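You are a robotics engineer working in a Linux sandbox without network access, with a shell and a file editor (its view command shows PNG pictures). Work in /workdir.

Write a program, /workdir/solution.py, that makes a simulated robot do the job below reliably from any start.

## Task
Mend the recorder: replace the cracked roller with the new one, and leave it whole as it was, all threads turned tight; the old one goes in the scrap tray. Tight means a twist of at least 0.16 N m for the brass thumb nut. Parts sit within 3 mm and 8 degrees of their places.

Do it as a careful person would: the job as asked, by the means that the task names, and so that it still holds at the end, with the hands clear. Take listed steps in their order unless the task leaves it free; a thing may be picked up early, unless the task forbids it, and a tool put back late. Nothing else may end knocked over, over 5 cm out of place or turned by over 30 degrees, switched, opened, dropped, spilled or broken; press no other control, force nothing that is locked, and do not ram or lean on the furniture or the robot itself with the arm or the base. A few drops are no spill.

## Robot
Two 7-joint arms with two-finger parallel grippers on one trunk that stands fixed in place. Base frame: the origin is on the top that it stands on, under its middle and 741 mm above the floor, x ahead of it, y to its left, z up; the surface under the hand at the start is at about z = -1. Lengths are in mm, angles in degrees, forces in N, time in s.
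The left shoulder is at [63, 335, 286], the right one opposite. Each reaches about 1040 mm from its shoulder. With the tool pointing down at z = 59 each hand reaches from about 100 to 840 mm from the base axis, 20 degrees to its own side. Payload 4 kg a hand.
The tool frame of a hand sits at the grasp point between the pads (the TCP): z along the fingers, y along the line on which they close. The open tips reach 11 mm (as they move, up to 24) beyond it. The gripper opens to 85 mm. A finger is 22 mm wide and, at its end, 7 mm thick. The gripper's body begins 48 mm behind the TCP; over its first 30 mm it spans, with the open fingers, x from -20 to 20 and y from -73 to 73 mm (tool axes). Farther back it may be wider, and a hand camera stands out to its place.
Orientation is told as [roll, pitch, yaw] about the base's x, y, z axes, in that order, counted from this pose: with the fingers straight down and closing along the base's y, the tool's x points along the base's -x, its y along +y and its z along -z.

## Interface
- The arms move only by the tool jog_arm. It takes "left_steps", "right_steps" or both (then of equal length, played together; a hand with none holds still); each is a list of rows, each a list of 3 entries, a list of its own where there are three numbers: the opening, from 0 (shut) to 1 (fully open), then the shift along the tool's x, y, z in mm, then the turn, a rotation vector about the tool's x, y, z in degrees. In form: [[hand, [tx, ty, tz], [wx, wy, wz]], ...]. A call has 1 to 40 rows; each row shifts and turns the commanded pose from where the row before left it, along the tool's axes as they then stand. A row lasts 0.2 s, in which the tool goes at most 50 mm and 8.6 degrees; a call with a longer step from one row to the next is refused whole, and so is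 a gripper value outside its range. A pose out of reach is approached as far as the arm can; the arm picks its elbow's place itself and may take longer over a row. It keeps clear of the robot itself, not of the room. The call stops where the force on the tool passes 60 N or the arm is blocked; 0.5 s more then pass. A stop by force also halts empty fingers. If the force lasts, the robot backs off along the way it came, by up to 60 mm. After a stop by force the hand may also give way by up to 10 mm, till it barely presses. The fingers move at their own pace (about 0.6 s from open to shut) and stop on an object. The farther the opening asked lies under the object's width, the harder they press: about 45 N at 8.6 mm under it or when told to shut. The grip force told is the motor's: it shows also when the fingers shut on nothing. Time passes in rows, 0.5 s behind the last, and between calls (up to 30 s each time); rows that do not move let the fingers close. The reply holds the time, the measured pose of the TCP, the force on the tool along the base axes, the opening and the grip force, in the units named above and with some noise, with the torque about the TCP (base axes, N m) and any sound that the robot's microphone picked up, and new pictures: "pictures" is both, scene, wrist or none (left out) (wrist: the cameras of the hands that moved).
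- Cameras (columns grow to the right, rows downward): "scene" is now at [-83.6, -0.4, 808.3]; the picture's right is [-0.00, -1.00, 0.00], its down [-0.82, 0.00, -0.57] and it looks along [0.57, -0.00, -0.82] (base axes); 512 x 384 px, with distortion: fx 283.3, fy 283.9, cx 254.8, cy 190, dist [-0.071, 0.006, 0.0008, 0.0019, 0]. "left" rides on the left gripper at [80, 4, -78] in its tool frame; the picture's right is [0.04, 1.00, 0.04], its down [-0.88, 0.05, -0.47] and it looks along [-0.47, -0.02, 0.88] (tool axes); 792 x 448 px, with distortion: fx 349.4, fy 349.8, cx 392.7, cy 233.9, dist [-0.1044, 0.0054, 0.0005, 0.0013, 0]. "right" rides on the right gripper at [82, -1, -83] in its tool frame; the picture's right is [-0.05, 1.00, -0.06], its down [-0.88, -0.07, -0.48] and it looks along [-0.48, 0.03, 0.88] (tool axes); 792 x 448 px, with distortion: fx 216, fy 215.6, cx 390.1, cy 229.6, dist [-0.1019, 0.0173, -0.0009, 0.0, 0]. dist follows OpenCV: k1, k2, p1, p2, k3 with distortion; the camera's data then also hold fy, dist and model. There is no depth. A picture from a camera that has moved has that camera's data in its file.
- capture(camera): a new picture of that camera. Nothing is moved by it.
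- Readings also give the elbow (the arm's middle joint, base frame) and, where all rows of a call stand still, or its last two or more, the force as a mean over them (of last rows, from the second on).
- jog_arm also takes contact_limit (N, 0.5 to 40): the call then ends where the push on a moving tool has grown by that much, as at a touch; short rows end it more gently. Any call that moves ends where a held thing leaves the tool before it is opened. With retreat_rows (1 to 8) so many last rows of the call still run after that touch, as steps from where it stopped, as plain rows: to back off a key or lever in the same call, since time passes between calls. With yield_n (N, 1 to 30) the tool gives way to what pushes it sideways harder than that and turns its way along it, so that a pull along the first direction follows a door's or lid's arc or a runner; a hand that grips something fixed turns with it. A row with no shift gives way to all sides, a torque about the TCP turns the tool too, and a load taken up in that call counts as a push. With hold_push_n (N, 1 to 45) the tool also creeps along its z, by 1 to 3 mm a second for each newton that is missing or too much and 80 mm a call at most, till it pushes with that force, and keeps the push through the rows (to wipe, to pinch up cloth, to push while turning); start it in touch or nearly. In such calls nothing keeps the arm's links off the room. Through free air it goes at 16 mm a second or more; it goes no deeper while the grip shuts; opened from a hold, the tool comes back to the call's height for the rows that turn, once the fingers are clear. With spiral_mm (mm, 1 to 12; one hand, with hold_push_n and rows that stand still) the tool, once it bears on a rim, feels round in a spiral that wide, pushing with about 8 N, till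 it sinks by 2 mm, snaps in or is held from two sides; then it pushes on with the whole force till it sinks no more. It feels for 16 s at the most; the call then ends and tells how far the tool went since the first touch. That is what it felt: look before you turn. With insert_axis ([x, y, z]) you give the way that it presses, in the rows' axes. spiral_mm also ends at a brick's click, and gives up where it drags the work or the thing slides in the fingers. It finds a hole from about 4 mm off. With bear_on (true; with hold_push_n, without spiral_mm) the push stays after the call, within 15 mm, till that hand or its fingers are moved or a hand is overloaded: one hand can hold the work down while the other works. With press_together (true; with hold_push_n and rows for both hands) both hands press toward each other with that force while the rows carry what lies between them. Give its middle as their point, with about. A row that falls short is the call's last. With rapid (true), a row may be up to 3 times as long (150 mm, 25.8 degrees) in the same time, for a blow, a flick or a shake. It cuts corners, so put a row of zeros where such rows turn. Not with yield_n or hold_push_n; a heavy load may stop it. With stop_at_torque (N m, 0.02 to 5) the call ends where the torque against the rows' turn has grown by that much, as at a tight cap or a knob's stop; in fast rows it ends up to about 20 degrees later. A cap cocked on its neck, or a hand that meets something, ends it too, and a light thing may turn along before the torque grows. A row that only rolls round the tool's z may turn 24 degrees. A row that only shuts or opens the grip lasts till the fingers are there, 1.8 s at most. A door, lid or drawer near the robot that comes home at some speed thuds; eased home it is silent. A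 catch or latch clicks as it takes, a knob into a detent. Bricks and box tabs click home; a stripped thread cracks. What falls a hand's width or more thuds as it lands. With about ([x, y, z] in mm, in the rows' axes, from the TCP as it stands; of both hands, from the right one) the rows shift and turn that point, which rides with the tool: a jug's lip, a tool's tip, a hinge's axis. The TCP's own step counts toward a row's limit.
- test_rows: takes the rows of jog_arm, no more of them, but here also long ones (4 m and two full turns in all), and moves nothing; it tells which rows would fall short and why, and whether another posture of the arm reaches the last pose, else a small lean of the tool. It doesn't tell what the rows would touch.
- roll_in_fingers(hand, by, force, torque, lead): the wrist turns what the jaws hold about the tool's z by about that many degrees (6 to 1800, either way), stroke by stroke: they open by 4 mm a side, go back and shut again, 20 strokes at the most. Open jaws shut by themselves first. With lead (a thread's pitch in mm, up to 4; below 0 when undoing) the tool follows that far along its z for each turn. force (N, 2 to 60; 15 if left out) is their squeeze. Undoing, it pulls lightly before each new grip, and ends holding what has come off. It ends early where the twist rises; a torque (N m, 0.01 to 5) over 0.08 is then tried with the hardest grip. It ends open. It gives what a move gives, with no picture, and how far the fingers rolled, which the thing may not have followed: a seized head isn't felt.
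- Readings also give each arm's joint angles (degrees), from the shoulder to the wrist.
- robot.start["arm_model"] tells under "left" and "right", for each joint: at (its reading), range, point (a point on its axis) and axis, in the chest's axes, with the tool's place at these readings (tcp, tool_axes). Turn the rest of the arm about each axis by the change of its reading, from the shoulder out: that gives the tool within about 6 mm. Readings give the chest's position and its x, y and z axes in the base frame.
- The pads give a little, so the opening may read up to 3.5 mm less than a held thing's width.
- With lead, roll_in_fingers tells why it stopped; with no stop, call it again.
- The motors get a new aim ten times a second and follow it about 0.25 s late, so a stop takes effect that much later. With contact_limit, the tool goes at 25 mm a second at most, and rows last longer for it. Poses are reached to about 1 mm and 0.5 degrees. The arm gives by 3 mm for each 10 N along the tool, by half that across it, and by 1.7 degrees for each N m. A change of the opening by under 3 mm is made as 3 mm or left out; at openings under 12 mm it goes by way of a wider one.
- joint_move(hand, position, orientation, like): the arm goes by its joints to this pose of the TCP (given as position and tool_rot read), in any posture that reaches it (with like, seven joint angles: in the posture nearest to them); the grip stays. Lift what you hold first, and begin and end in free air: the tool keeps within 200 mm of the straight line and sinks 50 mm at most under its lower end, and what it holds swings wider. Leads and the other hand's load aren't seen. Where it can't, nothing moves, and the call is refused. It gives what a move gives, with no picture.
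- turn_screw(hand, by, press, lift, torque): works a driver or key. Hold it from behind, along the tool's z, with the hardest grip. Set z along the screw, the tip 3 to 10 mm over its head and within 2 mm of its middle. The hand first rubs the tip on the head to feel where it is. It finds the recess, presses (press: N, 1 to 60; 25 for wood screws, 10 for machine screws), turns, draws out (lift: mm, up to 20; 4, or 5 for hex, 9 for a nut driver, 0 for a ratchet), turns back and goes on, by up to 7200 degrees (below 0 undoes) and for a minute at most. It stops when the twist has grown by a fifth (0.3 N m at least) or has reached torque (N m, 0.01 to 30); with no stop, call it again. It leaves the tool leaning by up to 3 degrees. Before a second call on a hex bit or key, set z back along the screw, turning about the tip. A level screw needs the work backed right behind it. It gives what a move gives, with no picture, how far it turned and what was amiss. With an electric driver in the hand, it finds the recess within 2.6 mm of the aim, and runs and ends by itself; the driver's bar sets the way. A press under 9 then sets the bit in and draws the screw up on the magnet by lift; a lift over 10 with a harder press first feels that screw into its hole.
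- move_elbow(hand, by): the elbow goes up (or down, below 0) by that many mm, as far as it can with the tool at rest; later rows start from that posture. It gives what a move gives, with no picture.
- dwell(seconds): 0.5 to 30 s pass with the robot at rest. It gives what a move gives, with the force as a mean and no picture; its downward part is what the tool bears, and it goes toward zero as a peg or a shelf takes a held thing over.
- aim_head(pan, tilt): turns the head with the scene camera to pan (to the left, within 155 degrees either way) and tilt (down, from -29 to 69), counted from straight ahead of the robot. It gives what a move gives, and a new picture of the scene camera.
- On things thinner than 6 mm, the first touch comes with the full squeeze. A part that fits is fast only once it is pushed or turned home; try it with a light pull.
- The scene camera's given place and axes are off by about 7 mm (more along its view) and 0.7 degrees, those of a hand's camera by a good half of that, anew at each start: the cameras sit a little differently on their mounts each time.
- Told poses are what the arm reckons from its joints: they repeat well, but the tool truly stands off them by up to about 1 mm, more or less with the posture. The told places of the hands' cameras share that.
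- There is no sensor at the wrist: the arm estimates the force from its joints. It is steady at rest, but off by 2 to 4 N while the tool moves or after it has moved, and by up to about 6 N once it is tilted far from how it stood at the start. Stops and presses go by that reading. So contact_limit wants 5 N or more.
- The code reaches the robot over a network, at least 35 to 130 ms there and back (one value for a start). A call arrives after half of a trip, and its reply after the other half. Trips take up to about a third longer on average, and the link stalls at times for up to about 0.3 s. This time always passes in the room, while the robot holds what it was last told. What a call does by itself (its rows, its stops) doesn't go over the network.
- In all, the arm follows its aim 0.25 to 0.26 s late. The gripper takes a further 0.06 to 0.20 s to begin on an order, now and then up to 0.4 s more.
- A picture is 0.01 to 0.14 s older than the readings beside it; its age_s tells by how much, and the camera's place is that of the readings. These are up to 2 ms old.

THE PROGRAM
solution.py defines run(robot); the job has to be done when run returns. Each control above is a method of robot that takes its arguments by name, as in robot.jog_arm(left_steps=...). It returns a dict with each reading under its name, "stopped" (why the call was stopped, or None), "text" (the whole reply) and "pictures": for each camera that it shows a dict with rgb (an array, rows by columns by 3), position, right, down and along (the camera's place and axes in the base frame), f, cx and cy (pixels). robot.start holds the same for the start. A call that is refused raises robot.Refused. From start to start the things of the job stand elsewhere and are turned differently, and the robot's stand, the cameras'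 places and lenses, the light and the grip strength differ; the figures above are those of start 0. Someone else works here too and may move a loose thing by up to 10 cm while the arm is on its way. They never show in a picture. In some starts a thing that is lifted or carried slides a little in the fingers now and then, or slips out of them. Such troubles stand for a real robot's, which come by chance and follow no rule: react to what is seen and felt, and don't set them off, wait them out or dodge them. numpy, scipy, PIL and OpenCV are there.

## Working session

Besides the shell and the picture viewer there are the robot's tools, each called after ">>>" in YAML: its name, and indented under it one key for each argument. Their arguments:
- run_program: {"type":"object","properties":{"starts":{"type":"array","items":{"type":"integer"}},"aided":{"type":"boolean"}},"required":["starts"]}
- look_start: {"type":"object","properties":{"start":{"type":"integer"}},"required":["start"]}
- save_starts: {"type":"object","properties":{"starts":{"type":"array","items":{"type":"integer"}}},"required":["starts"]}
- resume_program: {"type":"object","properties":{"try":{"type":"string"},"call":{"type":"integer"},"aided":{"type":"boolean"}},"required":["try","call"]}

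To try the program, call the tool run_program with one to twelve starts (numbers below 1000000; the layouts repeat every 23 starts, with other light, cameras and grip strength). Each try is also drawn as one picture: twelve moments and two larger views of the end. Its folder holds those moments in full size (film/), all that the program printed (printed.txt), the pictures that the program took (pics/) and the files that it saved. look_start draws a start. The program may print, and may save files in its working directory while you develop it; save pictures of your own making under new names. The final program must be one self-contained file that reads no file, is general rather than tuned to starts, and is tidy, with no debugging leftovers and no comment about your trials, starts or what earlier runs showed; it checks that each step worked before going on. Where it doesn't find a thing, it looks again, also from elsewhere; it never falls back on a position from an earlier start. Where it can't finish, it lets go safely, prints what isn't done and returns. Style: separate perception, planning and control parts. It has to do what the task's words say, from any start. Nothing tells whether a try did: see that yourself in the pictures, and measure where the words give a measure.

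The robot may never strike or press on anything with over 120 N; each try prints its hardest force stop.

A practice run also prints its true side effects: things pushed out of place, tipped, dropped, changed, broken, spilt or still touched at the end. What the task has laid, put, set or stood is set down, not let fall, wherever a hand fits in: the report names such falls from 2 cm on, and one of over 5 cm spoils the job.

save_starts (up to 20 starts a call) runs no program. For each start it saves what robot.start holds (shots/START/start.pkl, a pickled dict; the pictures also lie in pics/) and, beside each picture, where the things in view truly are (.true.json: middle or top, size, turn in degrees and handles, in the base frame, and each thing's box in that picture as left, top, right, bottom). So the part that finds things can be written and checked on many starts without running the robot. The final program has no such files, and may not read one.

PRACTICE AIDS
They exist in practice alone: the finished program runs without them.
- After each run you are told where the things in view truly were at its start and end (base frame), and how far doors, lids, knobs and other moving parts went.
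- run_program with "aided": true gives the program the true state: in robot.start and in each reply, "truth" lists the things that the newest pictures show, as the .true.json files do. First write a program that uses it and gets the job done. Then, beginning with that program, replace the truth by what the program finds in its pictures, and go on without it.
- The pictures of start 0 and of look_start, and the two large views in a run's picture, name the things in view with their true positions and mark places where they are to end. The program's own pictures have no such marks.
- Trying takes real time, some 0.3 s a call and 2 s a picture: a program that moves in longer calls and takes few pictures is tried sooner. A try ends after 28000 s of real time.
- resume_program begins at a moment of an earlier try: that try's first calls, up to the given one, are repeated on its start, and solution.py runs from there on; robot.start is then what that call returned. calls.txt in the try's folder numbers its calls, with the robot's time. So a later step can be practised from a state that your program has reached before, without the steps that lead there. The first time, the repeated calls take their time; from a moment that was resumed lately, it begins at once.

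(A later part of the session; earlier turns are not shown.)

```bash
cd /workdir && wc -l dev/src/* && cat dev/src/a_head.py dev/src/b_perception.py
```

```text
  138 dev/src/a_head.py
  372 dev/src/b_perception.py
  313 dev/src/c_planning.py
  169 dev/src/d_control.py
  577 dev/src/e_job.py
 1569 total
"""Replaces the cracked roller of a reel tape recorder. Lengths are in mm, angles in degrees, forces in N."""

from contextlib import contextmanager, suppress
from functools import partial
from itertools import product
from typing import NamedTuple

import cv2
import numpy as np
from scipy.ndimage import minimum_filter, uniform_filter, uniform_filter1d
from scipy.optimize import least_squares
from scipy.spatial.transform import Rotation

UP = np.array([0.0, 0.0, 1.0])


def heading(angle):
    """The level unit vector at this angle from the base's x."""
    return np.array([np.cos(np.radians(angle)), np.sin(np.radians(angle)), 0.0])


def bearing(vector):
    return np.degrees(np.arctan2(vector[1], vector[0]))


def wrap(angle):
    return (angle + 180.0) % 360.0 - 180.0


def at_height(point, z):
    return np.array([point[0], point[1], z], float)


def level_distance(a, b):
    return float(np.hypot(a[0] - b[0], a[1] - b[1]))


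def tool_axes(attitude):
    """The tool's axes, as columns, at this [roll, pitch, yaw]."""
    return Rotation.from_euler("xyz", attitude, degrees=True).as_matrix() @ np.diag([-1.0, 1.0, -1.0])


class Frame:
    """A frame on a thing: u along its yaw, v a quarter turn clockwise from that, w up. A tilt leans w toward u."""

    def __init__(self, origin, yaw=90.0, scale=1.0, tilt=0.0):
        self.origin, self.yaw, self.scale, self.tilt = np.array(origin, float), float(yaw), float(scale), float(tilt)
        cos, sin, _ = heading(tilt)
        self.axes = np.array([cos * heading(yaw) - sin * UP, heading(yaw - 90), sin * heading(yaw) + cos * UP])

    @classmethod
    def along(cls, origin, axis, scale):
        """The frame whose w runs along this axis."""
        return cls(origin, bearing(axis), scale, bearing([axis[2], np.hypot(*axis[:2])]))

    def moved_to(self, origin):
        return Frame(origin, self.yaw, self.scale, self.tilt)

    def to_base(self, local):
        return self.origin + self.scale * np.asarray(local, float) @ self.axes

    def to_local(self, point):
        return (np.asarray(point, float) - self.origin) @ self.axes.T / self.scale

    def at(self, u, v, w=0.0):
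        return self.to_base([u, v, w])


class Grid:
    """A raster over a frame's plane; columns run along u and rows along v."""

    def __init__(self, frame, half_u, half_v, step):
        self.frame, self.step = frame, step
        self.half = np.round(np.array([half_u, half_v]) / step).astype(int)
        self.u, self.v = np.meshgrid(*(step * np.arange(-n, n + 1.0) for n in self.half))

    def points(self):
        return self.frame.to_base(np.dstack([self.u, self.v, np.zeros_like(self.u)]))

    def point(self, pixel):
        return self.frame.at(*((np.asarray(pixel, float) - self.half) * self.step))

    def pixels(self, points):
        return self.frame.to_local(points)[..., :2] / self.step + self.half


class Part(NamedTuple):
    """A part of the recorder. Measures are in mm at scale 1, places in the recorder's frame."""
    name: str
    radius: float
    height: float
    seat: tuple  # its middle when it is fitted
    post: float  # the top of the spindle or stud that it goes on
    colour: tuple = None
    hub_colour: tuple = None
    stretch: float = 0.0  # by how much each end lies beyond the radius

    def half_height(self, tilt):
        cos, sin, _ = abs(heading(tilt))
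        return cos * self.height / 2 + sin * self.radius

    @property
    def lift(self):
        """How far it has to rise from its seat to be well clear of its post."""
        return self.post - self.seat[2] + self.height / 2 + 5


# The recorder's frame lies in the middle of the cover's top: u toward the keys, v away from the reels.
BRASS, RED, WHITE = (150, 108, 32), (165, 42, 38), (200, 192, 183)
LEFT_NUT = Part("left nut", 10.9, 12.0, (52.4, 0.0, 6.2), 9.3, BRASS, BRASS)
RIGHT_NUT = LEFT_NUT._replace(name="right nut", seat=(-52.4, 0.0, 6.2))
COVER = Part("cover", 22.5, 39.4, (0.0, 0.0, -19.7), 9.3, stretch=47.0)
CAP = Part("cap", 9.3, 10.1, (17.2, 1.8, -10.9), -10.4, RED, RED)
SPACER = Part("spacer", 7.3, 7.5, (17.2, 1.8, -19.8), -10.4, WHITE, WHITE)
OLD_ROLLER = Part("cracked roller", 11.2, 11.2, (17.2, 1.8, -29.1), -10.4, (140, 92, 62), (88, 72, 48))
NEW_ROLLER = OLD_ROLLER._replace(name="new roller", colour=(43, 38, 38), hub_colour=(160, 120, 62))
NUTS = (LEFT_NUT, RIGHT_NUT)
HUB_RADIUS, BORE_RADIUS = 5.7, 3.0
THREAD_PITCH, THREAD_LENGTH = 0.75, 5.0
TIGHT = 0.16  # N m

USUAL_SCALE = 1.025
TABLE_W, MAT_W, DECK_W, BODY_V = -120.5, -109.7, -39.4, -56.0
STRIPE_END, STRIPE_PITCH = 35.75, 7.5
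STRIPE_CORNERS = np.array([[a * STRIPE_END, b * 1.5 * STRIPE_PITCH, 0] for a in (-1, 1) for b in (-1, 1)])
DECK_MARKS = np.array([[-111.0, 15.0, -37.0], [111.0, 15.0, -32.0]])  # the meter and the keys
TRAY_HALF, TRAY_HEIGHT, TRAY_FLOOR = (49.0, 40.0), 22.0, 4.0
BLOCK_HALF, BLOCK_HEIGHT, PIN_HEIGHT = (22.5, 22.5), 6.0, 14.0
TRAY_COLOUR, WOOD_COLOUR = (185, 135, 42), (195, 140, 88)

FULL_OPENING, FINGER_HALF = 85.0, 11.0
LIGHT, FIRM, HARD = 3.5, 5.0, 12.0  # grips, as how far the opening lies under the width of the thing
STROKE = 280.0  # how far the wrist turns a nut in one hold
PITCH_RANGE = (-25.0, 55.0)  # within which the hand stays clear of the ground
CIRCLE = np.array([heading(angle) for angle in np.arange(0, 360, 11.25)])



# ======================================================================================================================
# Perception
# ======================================================================================================================

class View:
    """A picture with the place and the lens of its camera."""

    def __init__(self, picture, tool=np.eye(3), bias=0.0):
        self.rgb = np.asarray(picture["rgb"], np.float32)
        self.tool = tool
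        self.told_position = np.array(picture["position"], float) - bias
        self.told_axes = Rotation.from_matrix([picture["right"], picture["down"], picture["along"]]).as_matrix()
        self.focal = np.array([picture["f"], picture.get("fy", picture["f"])], float)
        self.centre = np.array([picture["cx"], picture["cy"]], float)
        self.dist = np.array(picture.get("dist", np.zeros(5)), float)
        self.mount(np.zeros(6))

    def mount(self, error):
        """Corrects the camera's told pose by a shift and a turn in the tool's axes."""
        self.position = self.told_position + self.tool @ error[:3]
        self.axes = self.told_axes @ Rotation.from_rotvec(self.tool @ error[3:], degrees=True).as_matrix().T
        return self

    def project(self, points):
        """The pixels of base points; those outside the lens's field land far off the picture."""
        seen = (np.asarray(points, float) - self.position) @ self.axes.T
        depth = np.maximum(seen[..., 2], 1.0)
        x, y = seen[..., 0] / depth, seen[..., 1] / depth
        k1, k2, p1, p2, k3 = self.dist
        r = x * x + y * y
        gain = 1 + r * (k1 + r * (k2 + r * k3))
        bent = np.stack([x * gain + 2 * p1 * x * y + p2 * (r + 2 * x * x),
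                         y * gain + p1 * (r + 2 * y * y) + 2 * p2 * x * y], -1)
        in_field = (r < 9) & (1 + r * (3 * k1 + r * (5 * k2 + r * 7 * k3)) > 0.1)
        return np.where(in_field[..., None], bent * self.focal + self.centre, -1000.0)

    def sees(self, points):
        pixels = self.project(points)
        return np.all((pixels >= 1) & (pixels <= np.array(self.rgb.shape[1::-1]) - 2), -1)

    def sample(self, points, image=None):
        """The picture's values at a two-dimensional array of base points."""
        pixels = self.project(points).astype(np.float32)
        return cv2.remap(self.rgb if image is None else image, pixels, None, cv2.INTER_LINEAR,
                         borderMode=cv2.BORDER_REPLICATE)


def tones(rgb):
    """Brightness, redness and yellowness as logarithms, so that the light's strength and cast only add to them."""
    r, g, b = np.moveaxis(np.log(np.asarray(rgb, np.float32) + 8.0), -1, 0)
    return np.stack([(r + 2 * g + b) / 4, 2 * (r - g), 2 * (g - b)], -1)


def tints(seen):
    """The redness and yellowness of tones as shares of their brightness, which a dark channel does not blow up."""
    red, blue = np.exp(seen[..., 1:2] / 2), np.exp(-seen[..., 2:] / 2)
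    return 6 * np.concatenate([red - 1, 1 - blue], -1) / (red + 1 + blue)


def deviation(seen, usual):
    """How far seen tones lie from a somewhat weaker or stronger copy of the usual ones."""
    gain = np.clip(seen @ usual / (usual @ usual + 1e-6), 0.55, 1.7)
    return np.linalg.norm(seen - gain[..., None] * usual, axis=-1)


def resembles(seen, colour):
    """Whether seen tones can be this colour, under another light and with another saturation."""
    usual = tones(colour)
    return (abs(seen[..., 0] - usual[0]) < 1.0) & (deviation(tints(seen), tints(usual)) < 0.7)


def matches(view, area, sketch, half, yaws, scale, least):
    """The frames within an area (a Grid) at which a sketch of this half size fits the picture, best first."""
    reach = scale * np.hypot(*half)
    patch = Grid(area.frame, reach, reach, area.step)
    points = Grid(area.frame, *((area.half + patch.half) * area.step), area.step).points()
    plan = tones(view.sample(points))
    plan[~view.sees(points)] = np.median(plan, (0, 1))
    layers = []
    for yaw in yaws:
        u, v, _ = np.moveaxis(Frame(area.frame.origin, yaw, scale).to_local(patch.points()), -1, 0)
        inside = ((abs(u) < half[0]) & (abs(v) < half[1])).astype(np.float32)
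        model = cv2.GaussianBlur(tones(sketch(u, v)), (0, 0), 0.8)
        model = (model - model[inside > 0].mean(0)) * inside[..., None]
        sums = [cv2.matchTemplate(layer, inside, cv2.TM_CCORR) for layer in cv2.split(plan)]
        spread = cv2.matchTemplate((plan ** 2).sum(-1), inside, cv2.TM_CCORR) - sum(s * s for s in sums) / inside.sum()
        energy = (model ** 2).sum()
        layers.append(cv2.matchTemplate(plan, model, cv2.TM_CCORR) / np.sqrt(np.maximum(spread, 0.3 * energy) * energy))
    scores, turns = np.max(layers, 0), np.argmax(layers, 0)
    for _ in range(12):
        _, score, _, pixel = cv2.minMaxLoc(scores)
        if score < least:
            return
        DEBUG['score'] = score  #DEV
        yield Frame(area.point(pixel), yaws[turns[pixel[::-1]]], scale)
        cv2.circle(scores, pixel, int(min(half) / area.step), -1, -1)


def canvas(u, colour):
    return np.full(u.shape + (3,), colour, np.float32)


def sketch_recorder(u, v):
    sketch = canvas(u, (100, 100, 105))
    sketch[(abs(u) < 132) & (abs(v) < 100)] = (190, 185, 180)
    for middle, colour in ((70, (160, 160, 160)), (-70, (160, 140, 130))):
        reel = np.hypot(u - middle, v + 43)
        sketch[reel < 50], sketch[reel < 20], sketch[reel < 7] = colour, 200, 70
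    for left, right, colour in ((-128, -84, (215, 190, 135)), (78, 90, (160, 55, 45)), (115, 127, 60)):
        sketch[(u > left) & (u < right) & (abs(v - 69) < 15)] = colour
    sketch[(abs(u) < 66) & (abs(v - 55) < 27)] = 50
    sketch[(abs(u) < 35) & (abs(v - 55) < 12)] = 80
    return sketch


def stripes(u, v, blur):
    """How much of each point the cover's four stripes take up, when seen with this blur."""
    def band(x, half):
        return (np.tanh((x + half) / blur) - np.tanh((x - half) / blur)) / 2
    return band(u, STRIPE_END) * sum(band(v - k * STRIPE_PITCH, 1.1) for k in (-1.5, -0.5, 0.5, 1.5))


def sketch_cover(u, v):
    return canvas(u, 55) + 100 * stripes(u, v, 0.8)[..., None]


def find_recorder(view, area):
    """The recorder's rough frame within an area at about its deck's height, or None."""
    for body in matches(view, area, sketch_recorder, (150, 115), range(0, 360, 4), USUAL_SCALE, 0.5):
        return Frame(body.at(0, -BODY_V, 30), body.yaw, body.scale)


def find_stripes(view, guess, radius, turn):
    """The corners of the cover's striped field, within a radius and a turn of a guess of its frame, or None."""
    yaws = guess.yaw + np.arange(-turn, turn + 1, 3)
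    area = Grid(Frame(guess.origin), radius, radius, 1)
    rough = next(matches(view, area, sketch_cover, (41, 19), yaws, guess.scale, 0.45), None)
    if rough is None:
        return None
    field = Grid(rough, STRIPE_END + 4, 17, 0.5)
    light = view.sample(field.points()).min(-1).ravel()
    u, v = field.u.ravel(), field.v.ravel()

    def warp(p):
        return np.eye(2) + p[2:6].reshape(2, 2) / 30

    def misfit(p):
        pattern = stripes(*warp(p) @ [u - p[0], v - p[1]], p[6])
        terms = np.column_stack([pattern, pattern * u, pattern * u * u, pattern * v, np.ones_like(u), u, v])
        return terms @ np.linalg.lstsq(terms, light, rcond=None)[0] - light

    fit = least_squares(misfit, [0, 0, 0, 0, 0, 0, 1.5], max_nfev=40)
    DEBUG['var'] = fit.fun.var() / light.var()  #DEV
    if fit.fun.var() > 0.25 * light.var() or not view.sees(field.points()).all():
        return None
    corners = np.linalg.solve(warp(fit.x), STRIPE_CORNERS[:, :2].T).T + fit.x[:2]
    return rough.to_base(np.c_[corners, np.zeros(4)])


def find_cover(views, guess, radius, turn):
    """The frame of the cover's top, within a radius and a turn of a guess, or None."""
    found = [find_stripes(view, guess, radius, turn) for view in views]
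    if any(corners is None for corners in found):
        return None

    def frame(p):
        return Frame(p[:3], p[3], guess.scale, p[4])

    def offsets(p):
        return np.ravel([view.project(frame(p).to_base(STRIPE_CORNERS)) - view.project(corners)
                         for view, corners in zip(views, found)])

    fit = least_squares(offsets, np.r_[found[0].mean(0), guess.yaw, 0])
    return frame(fit.x) if abs(fit.fun).max() < 4 else None


def calibrate(views, guess, doubt):
    """A hand camera's mounting error, the cover's frame and the number of views that agree on them.

    doubt tells by how much the guess of the frame may be off in x, y, z, yaw and scale."""
    prior = best = np.r_[np.zeros(6), guess.origin, guess.yaw, guess.scale]
    spread = np.r_[4, 4, 6, 0.5, 0.5, 0.5, doubt]

    def offsets(p):
        corners = Frame(p[6:9], *p[9:]).to_base(STRIPE_CORNERS)
        return np.reshape([view.mount(p[:6]).project(corners) - pixels for view, pixels in sightings], (-1, 8))

    for radius in (20, 5):
        found = [find_stripes(view.mount(best[:6]), Frame(best[6:9], *best[9:]), radius, 3) for view in views]
        sightings = [(view, view.project(corners)) for view, corners in zip(views, found) if corners is not None]
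        best = least_squares(lambda p: np.r_[offsets(p).ravel(), 0.3 * (p - prior) / spread], best,
                             loss="soft_l1" if radius > 5 else "cauchy", f_scale=0.6).x
    DEBUG['off'] = abs(offsets(best)).max(1)  #DEV
    return best[:6], Frame(best[6:9], *best[9:]), int(np.sum(abs(offsets(best)).max(1) < 2))


def follow_recorder(view, guess, first_view, first_frame):
    """The recorder's frame, from where the meter and the keys now are against an earlier view of them, or None."""
    def find(mark):
        def sketch(u, v):
            return first_view.sample(first_frame.to_base(np.dstack([u, v, 0 * u]) + mark))
        area = Grid(Frame(guess.to_base(mark), guess.yaw), 18, 18, 0.25)
        return next(matches(view, area, sketch, (20, 20), [guess.yaw], guess.scale, 0.75), None)

    meter, keys = map(find, DECK_MARKS)
    if meter and keys and abs(level_distance(meter.origin, keys.origin) - level_distance(*guess.to_base(DECK_MARKS))) < 2:
        middle = Frame((meter.origin + keys.origin) / 2, bearing(keys.origin - meter.origin), guess.scale)
        return Frame(middle.to_base(-DECK_MARKS.mean(0)), middle.yaw, middle.scale)


class Patch:
    """The piece of a picture around a round part, explained as body, hub, bore, shading, shadow and ground."""

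    def __init__(self, view, part, place, slack=0.0):
        sight = view.position - place.origin
        self.part, self.screen = part, Frame.along(place.origin, sight, place.scale)
        self.range = np.linalg.norm(sight) / place.scale
        pixel = self.range / view.focal[0]
        size = np.hypot(part.radius, part.height / 2) + 1.5 + 2 * pixel + 2 * slack
        grid = Grid(self.screen, size, size, max(0.7 * pixel, 0.6))
        near = np.hypot(grid.u, grid.v) < size
        seen = tones(view.sample(grid.points()))
        if slack:
            seen = cv2.GaussianBlur(seen, (0, 0), 0.8 * slack / grid.step)
            near[::2], near[:, ::2] = False, False
        self.tones, self.spots = seen[near], np.column_stack([grid.u[near], grid.v[near]])
        self.extents = CIRCLE[:, :2] @ self.spots.T
        self.sectors = np.maximum(1 - abs(wrap(bearing(self.spots.T)[:, None] - np.arange(0, 360, 20))) / 20, 0)
        self.blur = np.hypot(0.1 + 1.2 * pixel, slack)
        self.whole = view.sees(grid.points()[near]).all()

    def outside(self, place, radius, *levels):
        """How far each spot lies outside the part's circles of this radius and what is between them."""
        rims = self.screen.to_local(place.to_base(np.vstack([radius * CIRCLE + level * UP for level in levels])))
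        outline = (CIRCLE[:, :2] @ (rims[:, :2] / (1 - rims[:, 2:] / self.range)).T).max(1, keepdims=True)
        return (self.extents - outline).max(0)[:, None]

    def facing(self, place):
        return place.axes[2] @ self.screen.axes[2]

    def explain(self, place):
        """The tones of the regions with the part at this place, and what that leaves unexplained."""
        front = np.copysign(self.part.height / 2, self.facing(place))
        margins = [self.outside(place, radius, front) for radius in (BORE_RADIUS, HUB_RADIUS, self.part.radius)]
        margins.append(self.outside(place, self.part.radius, front, -0.8 * front))  # the far edge is chamfered
        bore, hub, face, body = (1 - np.tanh(np.array(margins) / self.blur)) / 2
        side, shadow = body - face, (1 - body) * np.exp(-np.maximum(margins[3], 0) / 3)
        terms = np.hstack([body - hub, hub - bore, bore, (1 - body) * self.sectors,
                           shadow, side, side * self.spots, face * self.spots])
        contrast = self.tones - self.tones.mean(0)
        stiffness = np.full((3, terms.shape[1]), 0.1)
        stiffness[1:, -6:] = 1e9  # shadow and shading change the brightness alone
        fitted = np.transpose([np.linalg.solve(terms.T @ terms + np.diag(row), terms.T @ channel)
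                               for row, channel in zip(stiffness, contrast.T)])
        return fitted[:-6] + self.tones.mean(0), (terms @ fitted - contrast).ravel() / np.linalg.norm(contrast)

    def shows_bore(self, place):
        _, hub, bore, *_ = self.explain(place)[0]
        return bore[0] < hub[0] - 0.25

    def shows_part(self, place):
        (body, hub, _, *ground), rest = self.explain(place)
        usual, facing = tones(self.part.hub_colour) - tones(self.part.colour), abs(self.facing(place))
        outline = np.mean(np.linalg.norm(ground - body, axis=1) > 0.15)
        hub_fits = (hub - body)[0] > 0.6 * usual[0] - 0.4 and deviation(hub - body, usual) < 0.9 + np.linalg.norm(usual)
        DEBUG.setdefault('part', []).append(np.r_[(body - tones(self.part.colour))[0], deviation(tints(body), tints(tones(self.part.colour))), (hub - body)[0], deviation(hub - body, usual), rest @ rest, outline, _[0] - hub[0], self.facing(place)])  #DEV
        if not (self.whole and resembles(body, self.part.colour) and (hub_fits or facing < 0.3)):
            return False
        if facing < 0.6:  # seen from the side, it has little but its outline to show
            return rest @ rest < 0.18 and outline > 0.9
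        return rest @ rest < 0.3 and outline > 0.65 and (self.part is CAP or self.shows_bore(place))


def fit_part(patches, place, freedom=5, steps=20):
    """Improves a guess of a round part's frame in so many of x, y, z and its two tilts. Gives the misfit too."""
    def moved(change):
        change = np.r_[change, np.zeros(5 - freedom)]
        return Frame.along(place.origin + change[:3], np.r_[change[3:], 10] @ place.axes, place.scale)

    def misfit(change):
        return np.concatenate([patch.explain(moved(change))[1] for patch in patches])

    fit = least_squares(misfit, np.zeros(freedom), bounds=(-8, 8), x_scale=3, xtol=1e-3, max_nfev=steps)
    return 2 * fit.cost / len(patches), moved(fit.x)


def measure_part(views, part, guess):
    """The frame of a round part that lies, any way up, within a few mm of a guess, or None."""
    def refine(place, freedom):
        return fit_part([Patch(view, part, place) for view in views], place, freedom)

    coarse = [Patch(view, part, guess, slack=1.2) for view in views]
    _, guess = fit_part(coarse, guess, 3, 10)
    starts = [Frame.along(guess.origin, axis, guess.scale) for axis in (*CIRCLE[:16:4], *(CIRCLE[::8] + UP))]
    upright_misfit, upright = refine(guess, 3)
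    misfit, place = refine(min((fit_part(coarse, start, steps=6) for start in starts), key=lambda fit: fit[0])[1], 5)
    if abs(place.axes[2, 2]) > 0.93 or misfit > 0.9 * upright_misfit:
        place = upright
    patches = [Patch(view, part, place) for view in views]
    DEBUG['part'] = []; DEBUG['place'] = place; [patch.shows_part(place) for patch in patches]; DEBUG['parts'] = np.array(DEBUG['part'])  #DEV
    if not all(patch.shows_part(place) for patch in patches):
        return None
    sense = place.axes[2, 2]
    if part is CAP:  # it alone has a top and an underside
        patch = max(patches, key=lambda each: abs(each.facing(place)))
        sense = patch.facing(place) * (-1 if patch.shows_bore(place) else 1)
    return Frame.along(place.origin, np.copysign(1, sense) * place.axes[2], place.scale)


def likeness(view, part, grid):
    """How much every other point of a grid stands out in the size and the colours of a part, and has its bore."""
    def ring(image, radius, every=2):
        offsets = np.round(radius * CIRCLE[::4, :2] / grid.step).astype(int)
        return np.array([np.roll(image, offset, (0, 1))[::every, ::every] for offset in offsets])

    plan = tones(view.sample(grid.points()))
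    alike = ring(resembles(plan, part.colour) | resembles(plan, part.hub_colour), 0.65 * part.radius)
    contrasts = np.linalg.norm(ring(plan, 0.65 * part.radius)[:, None] - ring(plan, 1.6 * part.radius), axis=-1)
    outstanding = np.tanh(2 * np.sort(contrasts, axis=1)[:, 1])
    bore = ring(plan[..., 0], (BORE_RADIUS + HUB_RADIUS) / 2, 1).min(0) - plan[..., 0]
    bored = np.tanh(3 * np.maximum(cv2.dilate(bore, None)[::2, ::2], 0))
    return np.mean(outstanding * alike, axis=0) * (1 + bored) * view.sees(grid.points()[::2, ::2])


def find_parts(views, part, levels, possible):
    """The frames of what may be a round part, the likeliest first.

    levels are Grids at the heights that its top may have; possible tells where its middle can be."""
    middles = np.array([grid.points()[::2, ::2] for grid in levels]) - part.height / 2 * UP
    scores = np.min([[likeness(view, part, grid) for grid in levels] for view in views], axis=0) * possible(middles)
    DEBUG['tried'] = []  #DEV
    for _ in range(8):
        peak = np.unravel_index(scores.argmax(), scores.shape)
        if scores[peak] < 0.2:
            break
        place = measure_part(views, part, Frame(middles[peak], scale=levels[0].frame.scale))
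        DEBUG['tried'].append((scores[peak], middles[peak], DEBUG['place'], DEBUG['parts'], bool(place)))  #DEV
        if place and possible(place.origin):
            yield place
        scores[np.linalg.norm((middles - middles[peak]) * [1, 1, 0.3], axis=-1) < part.radius] = 0


def find_oblong(views, around, radius, half, colour):
    """The frame of a plain oblong thing within a radius of a frame's origin and at its height, or None."""
    def outlined(view, grid):
        plan, size = tones(view.sample(grid.points())), np.round(np.array(half[::-1]) / grid.step).astype(int)
        slopes, pairs = np.linalg.norm(np.gradient(plan, axis=(0, 1)), axis=-1), []
        for axis in (0, 1):
            edges = np.tanh(5 * uniform_filter1d(np.maximum(slopes[axis] - 2 * slopes[1 - axis], 0), 3, axis))
            lines = uniform_filter1d(edges, 2 * size[1 - axis] - 5, 1 - axis)
            pairs.append(np.max([np.minimum(np.roll(lines, gap, axis), np.roll(lines, -gap, axis))
                                 for gap in size[axis] + np.arange(-2, 3)], axis=0))
        seen = minimum_filter(view.sees(grid.points()), 2 * size + 3, mode="constant")
        return np.min(pairs, axis=0) * resembles(uniform_filter(plan, (*size, 1)), colour) * seen

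    best, found = 0.55, None
    for yaw in range(0, 180, 4):
        grid = Grid(Frame(around.origin, yaw, around.scale), *np.add(half, radius), 2)
        _, score, _, pixel = cv2.minMaxLoc(np.min([outlined(view, grid) for view in views], axis=0))
        if score > best:
            best, found = score, grid.frame.moved_to(grid.point(pixel))
    DEBUG['score'] = best  #DEV
    return found


def find_mat(view, grid, sure):
    """Which points of a grid look like most of those that are sure to lie on the mat."""
    plan = tones(cv2.medianBlur(view.sample(grid.points()), 3))
    off = plan - np.median(plan[sure], axis=0)
    return (abs(off[..., 0]) < 0.7) & (np.linalg.norm(off[..., 1:], axis=-1) < 0.3) & view.sees(grid.points())
```

```bash
cd /workdir && cat dev/src/c_planning.py dev/src/d_control.py
```

```text
# ======================================================================================================================
# Planning
# ======================================================================================================================

class Pose(NamedTuple):
    position: np.ndarray
    attitude: tuple

    @classmethod
    def bringing(cls, offset, point, attitude):
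        """The pose that brings what lies at this offset in the tool's frame to a point."""
        return cls(point - tool_axes(attitude) @ offset, attitude)

    def raised(self, by):
        return Pose(self.position + by * UP, self.attitude)


class Load(NamedTuple):
    """A part in the fingers."""
    part: Part
    width: float
    offset: np.ndarray  # of its middle, in the tool's frame
    lean: float  # of its axis against the fingers, about the line on which they close


def lean_in_hand(part, place, attitude):
    """A part's lean against the fingers, counted the way round that is easiest to set right."""
    axis, period = place.axes[2], 360 if part in (CAP, COVER) else 180
    least = -np.mean(PITCH_RANGE) - period / 2
    return (bearing([axis[2], axis @ heading(attitude[2])]) - attitude[1] - least) % period + least


def release_pitch(part, lean):
    """The hand's pitch for setting a held part upright; a small one settles on its face from a slight tilt."""
    slight = 0 if part is COVER else np.clip(lean, -22, 22)
    return float(np.clip(slight - lean, *PITCH_RANGE))


def tip_length(opening):
    """How far the fingertips reach beyond the TCP."""
    return np.interp(opening, [0, 14, 22, 32, 45, 60, 85], [24.0, 24.4, 24.1, 23.3, 21.9, 18.9, 11.1])


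def hand_outline(opening):
    """Points on the fingers, the gripper's body, the wrist and the camera, in the tool's frame."""
    inner = opening / 2
    sections = [(FINGER_HALF, inner + thickness, back) for thickness, back in ((0, 0), (7, 0), (14, 8), (16, 32))]
    sections += [(20, inner + 32, 50), (20, 72, 80), (38, 45, 110), (55, 55, 220)]
    corners = np.linspace(sections[:-1], sections[1:], 4).reshape(-1, 1, 3)
    flanks = (corners * list(product(np.linspace(-1, 1, 7), (-1, 1), [-1]))).reshape(-1, 3)
    return np.vstack([flanks, list(product((60, 85, 110), (-25, 0, 25), [-88]))]) + tip_length(opening) * UP


class Arm:
    """What one arm can reach, and where it has to go to see something."""

    def __init__(self, model, chest, camera, least_slope):
        shoulder, elbow, wrist = np.array(model["point"], float)[1::2]
        self.shoulder = shoulder + chest
        self.sign = np.sign(shoulder[1])
        self.upper_arm, self.forearm = np.linalg.norm(elbow - shoulder), np.linalg.norm(wrist - elbow)
        self.hand_length = np.linalg.norm(model["tcp"] - wrist)
        self.camera = camera
        self.least_slope = least_slope  # of what the camera sees ahead of itself, with the fingers straight down

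    def to_wrist(self, position, attitude):
        return position - self.hand_length * tool_axes(attitude)[:, 2] - self.shoulder

    def spare_reach(self, position, attitude=(0, 0, 0)):
        return self.upper_arm + self.forearm - 15 - np.linalg.norm(self.to_wrist(position, attitude))

    def wrist_angles(self, pose):
        """The angles of the last two joints, with the elbow up."""
        line = self.to_wrist(*pose)
        length = np.linalg.norm(line)
        cos = np.clip((self.forearm ** 2 + length ** 2 - self.upper_arm ** 2) / (2 * self.forearm * length), -1, 1)
        x, y, z = Frame.along(np.zeros(3), line, 1).at(np.sqrt(1 - cos ** 2), 0, cos) @ tool_axes(pose.attitude)
        return bearing([z, np.hypot(x, y)]), bearing([x, y])

    def reaches(self, pose):
        bend, roll = self.wrist_angles(pose)
        return (self.spare_reach(*pose) > 0 and np.linalg.norm(self.to_wrist(*pose)) > 0.75 * self.forearm
                and 12 < bend < 110 and abs(roll) < 155 and abs(self.twist(pose.position, pose.attitude[2])) < 140)

    def easy_yaw(self, position):
        """The yaw at which the last joint stands in the middle of its range."""
        return bearing(position - self.shoulder) + 180

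    def twist(self, position, yaw):
        return wrap(yaw - self.easy_yaw(position))

    def posture(self, position, yaw, elbow_out=False):
        """Rough joint angles for a pose, with the elbow up or swung outward."""
        turn, twist = -self.sign * bearing(position - self.shoulder), -self.sign * self.twist(position, yaw)
        if elbow_out:
            return [float(turn - 55), 50, -75, 95, 20, 60, float(twist)]
        return [float(turn), 30, 0, 75, 0, 75, float(twist)]

    def eye(self, pose):
        return pose.position + tool_axes(pose.attitude) @ self.camera

    def viewpoint(self, target, yaw, height, ahead=0.25, aside=0.0, radius=50.0):
        """The pose in which the camera, from this height, sees the target at these slopes ahead of and beside it."""
        ahead = max(ahead, self.least_slope + radius / height)
        eye = target + height * (UP - ahead * heading(yaw) - aside * heading(yaw + 90))
        return Pose.bringing(self.camera, eye, (0, 0, yaw))

    def overview(self, target, distance):
        """A pose in which the camera is aimed at the target, as steeply as the arm's reach allows, or None."""
        yaw = self.easy_yaw(target)
        poses = [Pose.bringing(self.camera, Frame(target, yaw, tilt=slant).at(0, 0, distance), (0, 25 + slant, yaw))
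                 for slant in range(-5, 50, 5)]
        return next((pose for pose in poses if self.reaches(pose)), None)


class Solid(NamedTuple):
    """An upright block with rounded corners; its frame lies in the middle of its top."""
    frame: Frame
    half: tuple
    rounding: float

    def gaps(self, points):
        local = self.frame.to_local(points)
        level = np.linalg.norm(np.maximum(abs(local[..., :2]) - self.half, 0), axis=-1) - self.rounding
        return np.maximum(level, local[..., 2])


class Bench:
    """What is known about where things are."""

    RECORDER = [((0, BODY_V, DECK_W), (138, 105), 3),  # case
                ((70, -98, -23), (0, 0), 60), ((-70, -98, -23), (0, 0), 60),  # reels
                ((102, 15, -29), (25, 15), 1),  # keys
                ((-25, -8, -24), (12, 5), 2), ((16, -14, -22), (0, 0), 2),  # heads and capstan
                *(((*part.seat[:2], part.post), (0, 0), BORE_RADIUS) for part in (*NUTS, CAP))]
    TRAY = [*(((side * TRAY_HALF[0], 0, TRAY_HEIGHT), (0, TRAY_HALF[1]), 3) for side in (-1, 1)),
            *(((0, side * TRAY_HALF[1], TRAY_HEIGHT), (TRAY_HALF[0], 0), 3) for side in (-1, 1))]
    BLOCK = [((0, 0, BLOCK_HEIGHT), BLOCK_HALF, 1), ((0, 0, PIN_HEIGHT), (0, 0), 2)]

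    def __init__(self, recorder):
        self.recorder = recorder
        self.fitted = dict.fromkeys([*NUTS, COVER, CAP, SPACER, OLD_ROLLER], 0.0)  # how far each is above its seat
        self.loose = {}
        self.tray = self.block = None
        self.mat = Grid(Frame(recorder.at(0, -30, MAT_W), recorder.yaw), 360, 125, 4)
        self.bare = np.zeros(self.mat.u.shape, bool)

    scale = property(lambda self: self.recorder.scale)
    mat_z = property(lambda self: self.level(MAT_W))
    safe_z = property(lambda self: self.level(62))

    def level(self, w):
        return self.recorder.at(0, 0, w)[2]

    def seat(self, part, rise=0.0):
        return self.recorder.moved_to(self.recorder.to_base(part.seat) + rise * UP)

    def place(self, part):
        return self.seat(part, self.fitted[part]) if part in self.fitted else self.loose[part]

    def forget(self, part):
        self.fitted.pop(part, None)
        self.loose.pop(part, None)

    def note_fitted(self, part, rise):
        self.forget(part)
        self.fitted[part] = rise

    def note_loose(self, part, place):
        self.forget(part)
        self.loose[part] = place

    def standing_z(self, part):
        return self.mat_z + self.scale * part.height / 2

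    def mat_around(self, point, radius):
        return np.linalg.norm((self.mat.points() - point)[..., :2], axis=-1) < radius

    def stands_on_mat(self, part):
        """Whether a part is at the height of one that stands on the mat; with more doubt where it could lean on something."""
        place = self.place(part)
        ground = self.bare[self.mat_around(place.origin, part.radius)]
        slack = 3.5 if ground.size and ground.all() else 1.3
        return abs(place.tilt) < 65 and -3.5 < place.origin[2] - self.standing_z(part) < slack

    def solids(self, but=None):
        things = [(self.recorder, self.RECORDER)]
        things += [(frame.moved_to(at_height(frame.origin, self.mat_z)), shapes)
                   for frame, shapes in ((self.tray, self.TRAY), (self.block, self.BLOCK)) if frame]
        solids = [Solid(frame.moved_to(frame.to_base(top)), *shape) for frame, shapes in things for top, *shape in shapes]
        for part in {*self.fitted, *self.loose} - {but}:
            place = self.place(part)
            top = Frame(place.origin + part.half_height(place.tilt) * UP, place.yaw, self.scale)
            solids.append(Solid(top, (part.stretch, 0), part.radius))
        return solids

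    def gaps(self, points, but=None):
        return np.min([solid.gaps(points) for solid in self.solids(but)], 0)

    def rooms(self, poses, opening, but=None):
        """For each pose, the least gap between the hand and the things around it."""
        outline = hand_outline(opening)
        return self.gaps(np.array([pose.position + outline @ tool_axes(pose.attitude).T for pose in poses]), but).min(1)

    def in_sight(self, eye, points, but=None):
        return np.all(self.gaps(points + np.multiply.outer(np.arange(0.04, 0.6, 0.04), eye - points), but) > 0, 0)

    def may_lie_at(self, part, points):
        """Whether a round part can have its middle at these points: near something that bears it, but not inside."""
        bulky = [solid for solid in self.solids(part) if solid.rounding > BORE_RADIUS or min(solid.half) > 0]
        gaps = np.min([solid.gaps(points) for solid in bulky], 0)
        borne = (gaps < part.radius + 8) | (points[..., 2] < self.mat_z + part.radius + 12)
        return (gaps > 0) & borne & (self.recorder.to_local(points)[..., 1] > -160)  # beyond that stands the leaflet

    def can_work(self, arm, point):
        return arm.spare_reach(at_height(point, self.safe_z)) > 0

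    def can_travel(self, arm, pose):
        return arm.reaches(pose.raised(max(self.safe_z - pose.position[2], 0)))

    def opening(self, part):
        return 2 * part.radius * self.scale + (18 if part is COVER else 10)


def grasp_offset(part, tilt=0.0, pitch=0.0, aside=0.0):
    """Where in the tool's frame a part is held, so that the fingers' lowest corner stays clear of its ground."""
    cos, sin, _ = heading(pitch)
    bite = (min(3.5, part.half_height(tilt) - 2.2) - aside * sin - FINGER_HALF * abs(sin)) / cos
    return np.array([aside, 0, tip_length(2 * part.radius) - bite])


def seat_attitude(bench, part):
    """The hand's attitude at a part's seat; at the spindle the fingers pass between the capstan and a stud."""
    return 0, 0, bench.recorder.yaw + (0 if part is COVER else 120)


def seat_grasp(bench, part):
    return Pose.bringing(grasp_offset(part), bench.place(part).origin, seat_attitude(bench, part))


def plan_grasp(bench, arm, part, place):
    """The grasp on a loose part that best joins room for the hand with a good hold, or None."""
    if part is COVER:
        attitudes = [(0, float(np.clip(place.tilt, *PITCH_RANGE)), place.yaw)]
    else:
        attitudes = [(0, pitch, yaw) for pitch in (0, 12, -12, -25) for yaw in place.yaw + np.arange(0, 360, 12)
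                     if abs(place.axes[2] @ heading(yaw + 90)) < 0.3]
    poses, flaws = [], []
    for attitude, aside, lift in product(attitudes, (0, 5, -5), (0, 2, 4)):
        offset, lean = grasp_offset(part, place.tilt, attitude[1], aside) + lift * UP, lean_in_hand(part, place, attitude)
        pose = Pose.bringing(offset, place.origin, attitude)
        overlap = tip_length(2 * part.radius) + part.height / 2 * abs(place.axes[2, 2]) - offset[2]
        if overlap > 1.5 and bench.can_travel(arm, pose):
            poses.append(pose)
            flaws.append(0.8 * offset[2] + 0.7 * abs(aside) + 0.15 * abs(attitude[1])
                         + abs(arm.twist(place.origin, attitude[2])) / 200
                         + 5 * abs(place.axes[2] @ heading(attitude[2] + 90))
                         + 0.5 * max(abs(lean + release_pitch(part, lean)) - 45, 0))
    if poses:
        rooms = bench.rooms(poses, bench.opening(part), part)
        best = np.argmax(np.where(rooms > 0.5, np.minimum(rooms, 5) - flaws, -np.inf))
        if rooms[best] > 0.5:
            return poses[best]
    return None


def plan_close_views(bench, arm, part, place):
    """Pairs of poses from which to measure a loose part: the best pair, and the best one from another side."""
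    grasp = plan_grasp(bench, arm, part, place)
    rim = place.origin + part.radius * CIRCLE[::4] + part.half_height(place.tilt) * UP
    options = []
    for height, turn in product((145, 180, 215, 250), range(-180, 180, 20)):
        yaw = turn + (grasp.attitude[2] if grasp else arm.easy_yaw(place.origin))
        poses = [arm.viewpoint(rim.mean(0), yaw, height, ahead, radius=max(part.stretch, part.radius + 12))
                 for ahead in (0.1, 0.57 + part.stretch / 400)]
        if all(bench.can_travel(arm, pose) for pose in poses) and bench.rooms(poses, bench.opening(part)).min() > 10:
            seen = np.mean([bench.in_sight(arm.eye(pose), rim, part) for pose in poses])
            options.append((height / 40 + abs(turn) / 90 - 20 * seen, turn, poses))
    options.sort(key=lambda option: option[0])
    others = [option for option in options if abs(wrap(option[1] - options[0][1])) > 70]
    return [poses for *_, poses in options[:1] + others[:1]]


def plan_release(bench, arm, load, ground):
    """The pose in which the load stands on a point of the ground, with most room for the hand, or None."""
    part, pitch = load.part, release_pitch(load.part, load.lean)
    middle = ground + bench.scale * part.half_height(load.lean + pitch) * UP
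    outward = sorted(range(-90 if pitch < 10 else 15, 106, 15), key=abs)  # a slanted hand leans out to its own side
    yaws = [bench.recorder.yaw] if part is COVER else arm.easy_yaw(ground) - arm.sign * np.array(outward)
    poses = [Pose.bringing(load.offset, middle, (0, pitch, yaw)) for yaw in yaws]
    rooms = np.minimum(bench.rooms(poses, bench.opening(part)), 12) * [bench.can_travel(arm, pose) for pose in poses]
    return poses[rooms.argmax()] if rooms.max() > 6 else None


def plan_parking(bench, arm, load, next_arm):
    """A free point on the mat, within reach of the arm that is to take the load next, and the release; or None."""
    part = load.part
    size = 2 * np.array([part.radius + 12, part.radius + 12 + part.stretch / 3]) / bench.mat.step
    points = bench.mat.points()[cv2.erode(bench.bare.astype(np.uint8), np.ones(size.astype(int)), borderValue=0) > 0]
    ends = [points + share * part.stretch * heading(bench.recorder.yaw) for share in np.linspace(-1, 1, 5)]
    gaps = bench.gaps(np.array(ends)).min(0) - part.radius
    u, v, _ = bench.recorder.to_local(points).T
    if part is COVER:
        flaws = np.hypot(u - 215 * arm.sign, v - 20)
    else:  # small parts keep out of the cover's place
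        flaws = np.hypot(u - 200 * arm.sign, v + 55) + 2 * np.maximum(v + 45, 0) + 10 * np.maximum(26 - gaps, 0)
    for index in np.argsort(flaws):
        if gaps[index] > 10 and bench.can_work(next_arm, points[index]):
            if pose := plan_release(bench, arm, load, points[index]):
                return points[index], pose
    return None


# ======================================================================================================================
# Control
# ======================================================================================================================

class Trouble(Exception):
    """Something that could not be done."""


class Setback(Trouble):
    """A trouble after which the step is worth another try."""


class Slip(Setback):
    def __init__(self, position):
        super().__init__("it slipped out of the fingers")
        self.position = position


class Hand:
    """Moves and senses with one arm."""

    def __init__(self, robot, side, readings):
        self.robot, self.side, self.readings = robot, side, readings
        self.opening = min(self.width, FULL_OPENING)
        self.mount, self.bias, self.tare = np.zeros(6), np.zeros(3), np.zeros(3)
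        self.load = None
        self.sounds = ""  # heard since the load was taken
        view, slopes = self.look(), np.arange(-0.3, 0.5, 0.01)
        seen = view.sees(view.position + 100 * (self.axes[:, 2] - np.outer(slopes, self.axes[:, 0])))
        self.arm = Arm(robot.start["arm_model"][side], np.array(readings["chest position"], float),
                       self.axes.T @ (view.position - self.position), slopes[seen.argmax()])
        self.rest = Pose(np.array([430.0, 450.0 * self.arm.sign, 380.0]), (0, 0, 180))

    def reading(self, name):
        return np.array(self.readings[f"{self.side}_{name}"], float)

    position = property(lambda self: self.reading("position") - self.bias)
    attitude = property(lambda self: self.reading("tool_rot"))
    axes = property(lambda self: tool_axes(self.attitude))
    force = property(lambda self: self.reading("wrist_force") - self.tare)
    width = property(lambda self: float(self.reading("grip_width")))
    z = property(lambda self: self.position[2])

    def note(self, reply):
        self.readings.update(reply)
        self.sounds += "".join(line for line in reply["text"].splitlines() if "heard:" in line)
        if self.load and self.width < self.load.width - 3:
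            self.load = None
            raise Slip(self.position)
        return reply

    def look(self):
        picture = self.robot.capture(camera=self.side)["pictures"][self.side]
        return View(picture, self.axes, self.bias).mount(self.mount)

    def row(self, shift=(0, 0, 0), turn=(0, 0, 0)):
        return [float(self.opening / FULL_OPENING), [float(x) for x in shift], [float(x) for x in turn]]

    def jog(self, rows, **options):
        for first in range(0, len(rows), 40):
            reply = self.note(self.robot.jog_arm(**{f"{self.side}_steps": rows[first:first + 40]}, **options))
            if reply["stopped"]:
                break
        return reply

    def turn_to(self, position, attitude):
        """The change of attitude toward a pose, the way round that keeps the last joint in its range."""
        turn = np.subtract(attitude, self.attitude)
        turn[2] = (self.arm.twist(position, attitude[2]) + self.arm.easy_yaw(position)
                   - self.arm.twist(self.position, self.attitude[2]) - self.arm.easy_yaw(self.position))
        return turn

    def move(self, position, attitude, step=40.0):
        """Goes straight through free air to a pose."""
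        start, turn, shift = self.attitude, self.turn_to(position, attitude), position - self.position
        count = int(max(np.linalg.norm(shift) / step, np.linalg.norm(turn) / 8)) + 1
        axes = [tool_axes(start + turn * k / count) for k in range(count + 1)]
        rows = [self.row(a.T @ shift / count, Rotation.from_matrix(a.T @ b).as_rotvec(degrees=True))
                for a, b in zip(axes, axes[1:])]
        reply = self.jog(rows + [self.row()])
        if np.linalg.norm(self.position - position) > 10:
            raise Setback(f"the {self.side} hand fell short of its goal ({reply['stopped'] or 'out of reach'})")

    def settle(self, position, attitude):
        """Goes to a nearby pose as exactly as the arm can: its aim moves in steps of 1 mm and half a degree."""
        for _ in range(3):
            shift, turn = position - self.position, wrap(attitude - self.attitude)
            if max(abs(shift)) < 0.6 and max(abs(turn)) < 0.45:
                break
            self.move(self.position + np.round(shift), self.attitude + np.round(2 * turn) / 2)

    def repose(self, position, attitude, elbow_out=False):
        """Goes to a pose by the joints, which also sets the elbow."""
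        self.note(self.robot.joint_move(hand=self.side, position=[float(x) for x in position],
                                        orientation=[float(x) for x in wrap(np.array(attitude))],
                                        like=self.arm.posture(position, attitude[2], elbow_out)))

    def set_elbow(self, z):
        self.note(self.robot.move_elbow(hand=self.side, by=float(z - self.reading("elbow")[2])))

    def withdraw(self):
        if np.linalg.norm(self.position - self.rest.position) > 20:
            self.rise_to(min(self.rest.position[2], self.z + 140))
            self.repose(*self.rest)

    def shift(self, vector, step=40.0, **options):
        count = int(np.linalg.norm(vector) / step) + 1
        return self.jog([self.row(self.axes.T @ vector / count)] * count, **options)

    def roll(self, angle, step=23.5, **options):
        """Turns about the tool's z; a positive angle does a thread up."""
        count = int(abs(angle) / step) + 1
        return self.jog([self.row(turn=(0, 0, angle / count))] * count, **options)

    def rise_to(self, z):
        if z > self.z + 1:
            self.shift((z - self.z) * UP)

    def feel_to(self, z, step=1.5):
        """Goes up or down to z or till it meets something; tells whether it did. A touch has to be felt twice."""
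        stop = np.inf
        while self.shift((z - self.z) * UP, step, contact_limit=6)["stopped"]:
            if abs(self.z - stop) < 0.5:
                return True
            stop, step = self.z, min(step, 1.5)
        return abs(self.z - z) > 3

    def grip(self, opening):
        self.opening = float(np.clip(opening, 0, FULL_OPENING))
        self.jog([self.row()] * 2)

    def seize(self, part, place, squeeze=FIRM):
        """Shuts on a part at this place; tells whether it is there."""
        width = 2 * part.radius * place.scale
        self.load, self.sounds = None, ""
        self.grip(width - squeeze)
        if abs(self.width - width) < 2.5:
            offset = self.axes.T @ (place.origin - self.position) * [1, 0, 1]
            self.load = Load(part, self.width, offset, lean_in_hand(part, place, self.attitude))
        return self.load is not None

    def zero_force(self):
        self.jog([self.row()] * 3)
        self.tare = self.reading("wrist_force")

    def bear(self, force):
        """Presses down on something with this force, or pulls on it below 0, till it gives way or makes a sound.

        Side forces are kept off it. Gives the shift that takes the force off again."""
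        inward, start, strain = heading(bearing(self.arm.shoulder - self.position)), self.z, np.zeros(3)
        sounds = self.sounds
        for _ in range(24):
            if self.force[2] / force > 1 or abs(self.z - start) > 5 or self.sounds != sounds:
                break
            step = 0.25 * at_height(self.force, 0) - 2.5 * np.sign(force) * (UP - 0.25 * inward)
            strain += step
            self.shift(step, 2.5)
        return -strain

    def torques(self, count):
        """Turns on in so many steps of two degrees and gives the torque about the vertical after each."""
        torques = []
        for _ in range(count):
            self.roll(2)
            torques.append(self.reading("torque")[2])
        DEV.p('torques', np.array(torques))  #DEV
        return np.array(torques)
```

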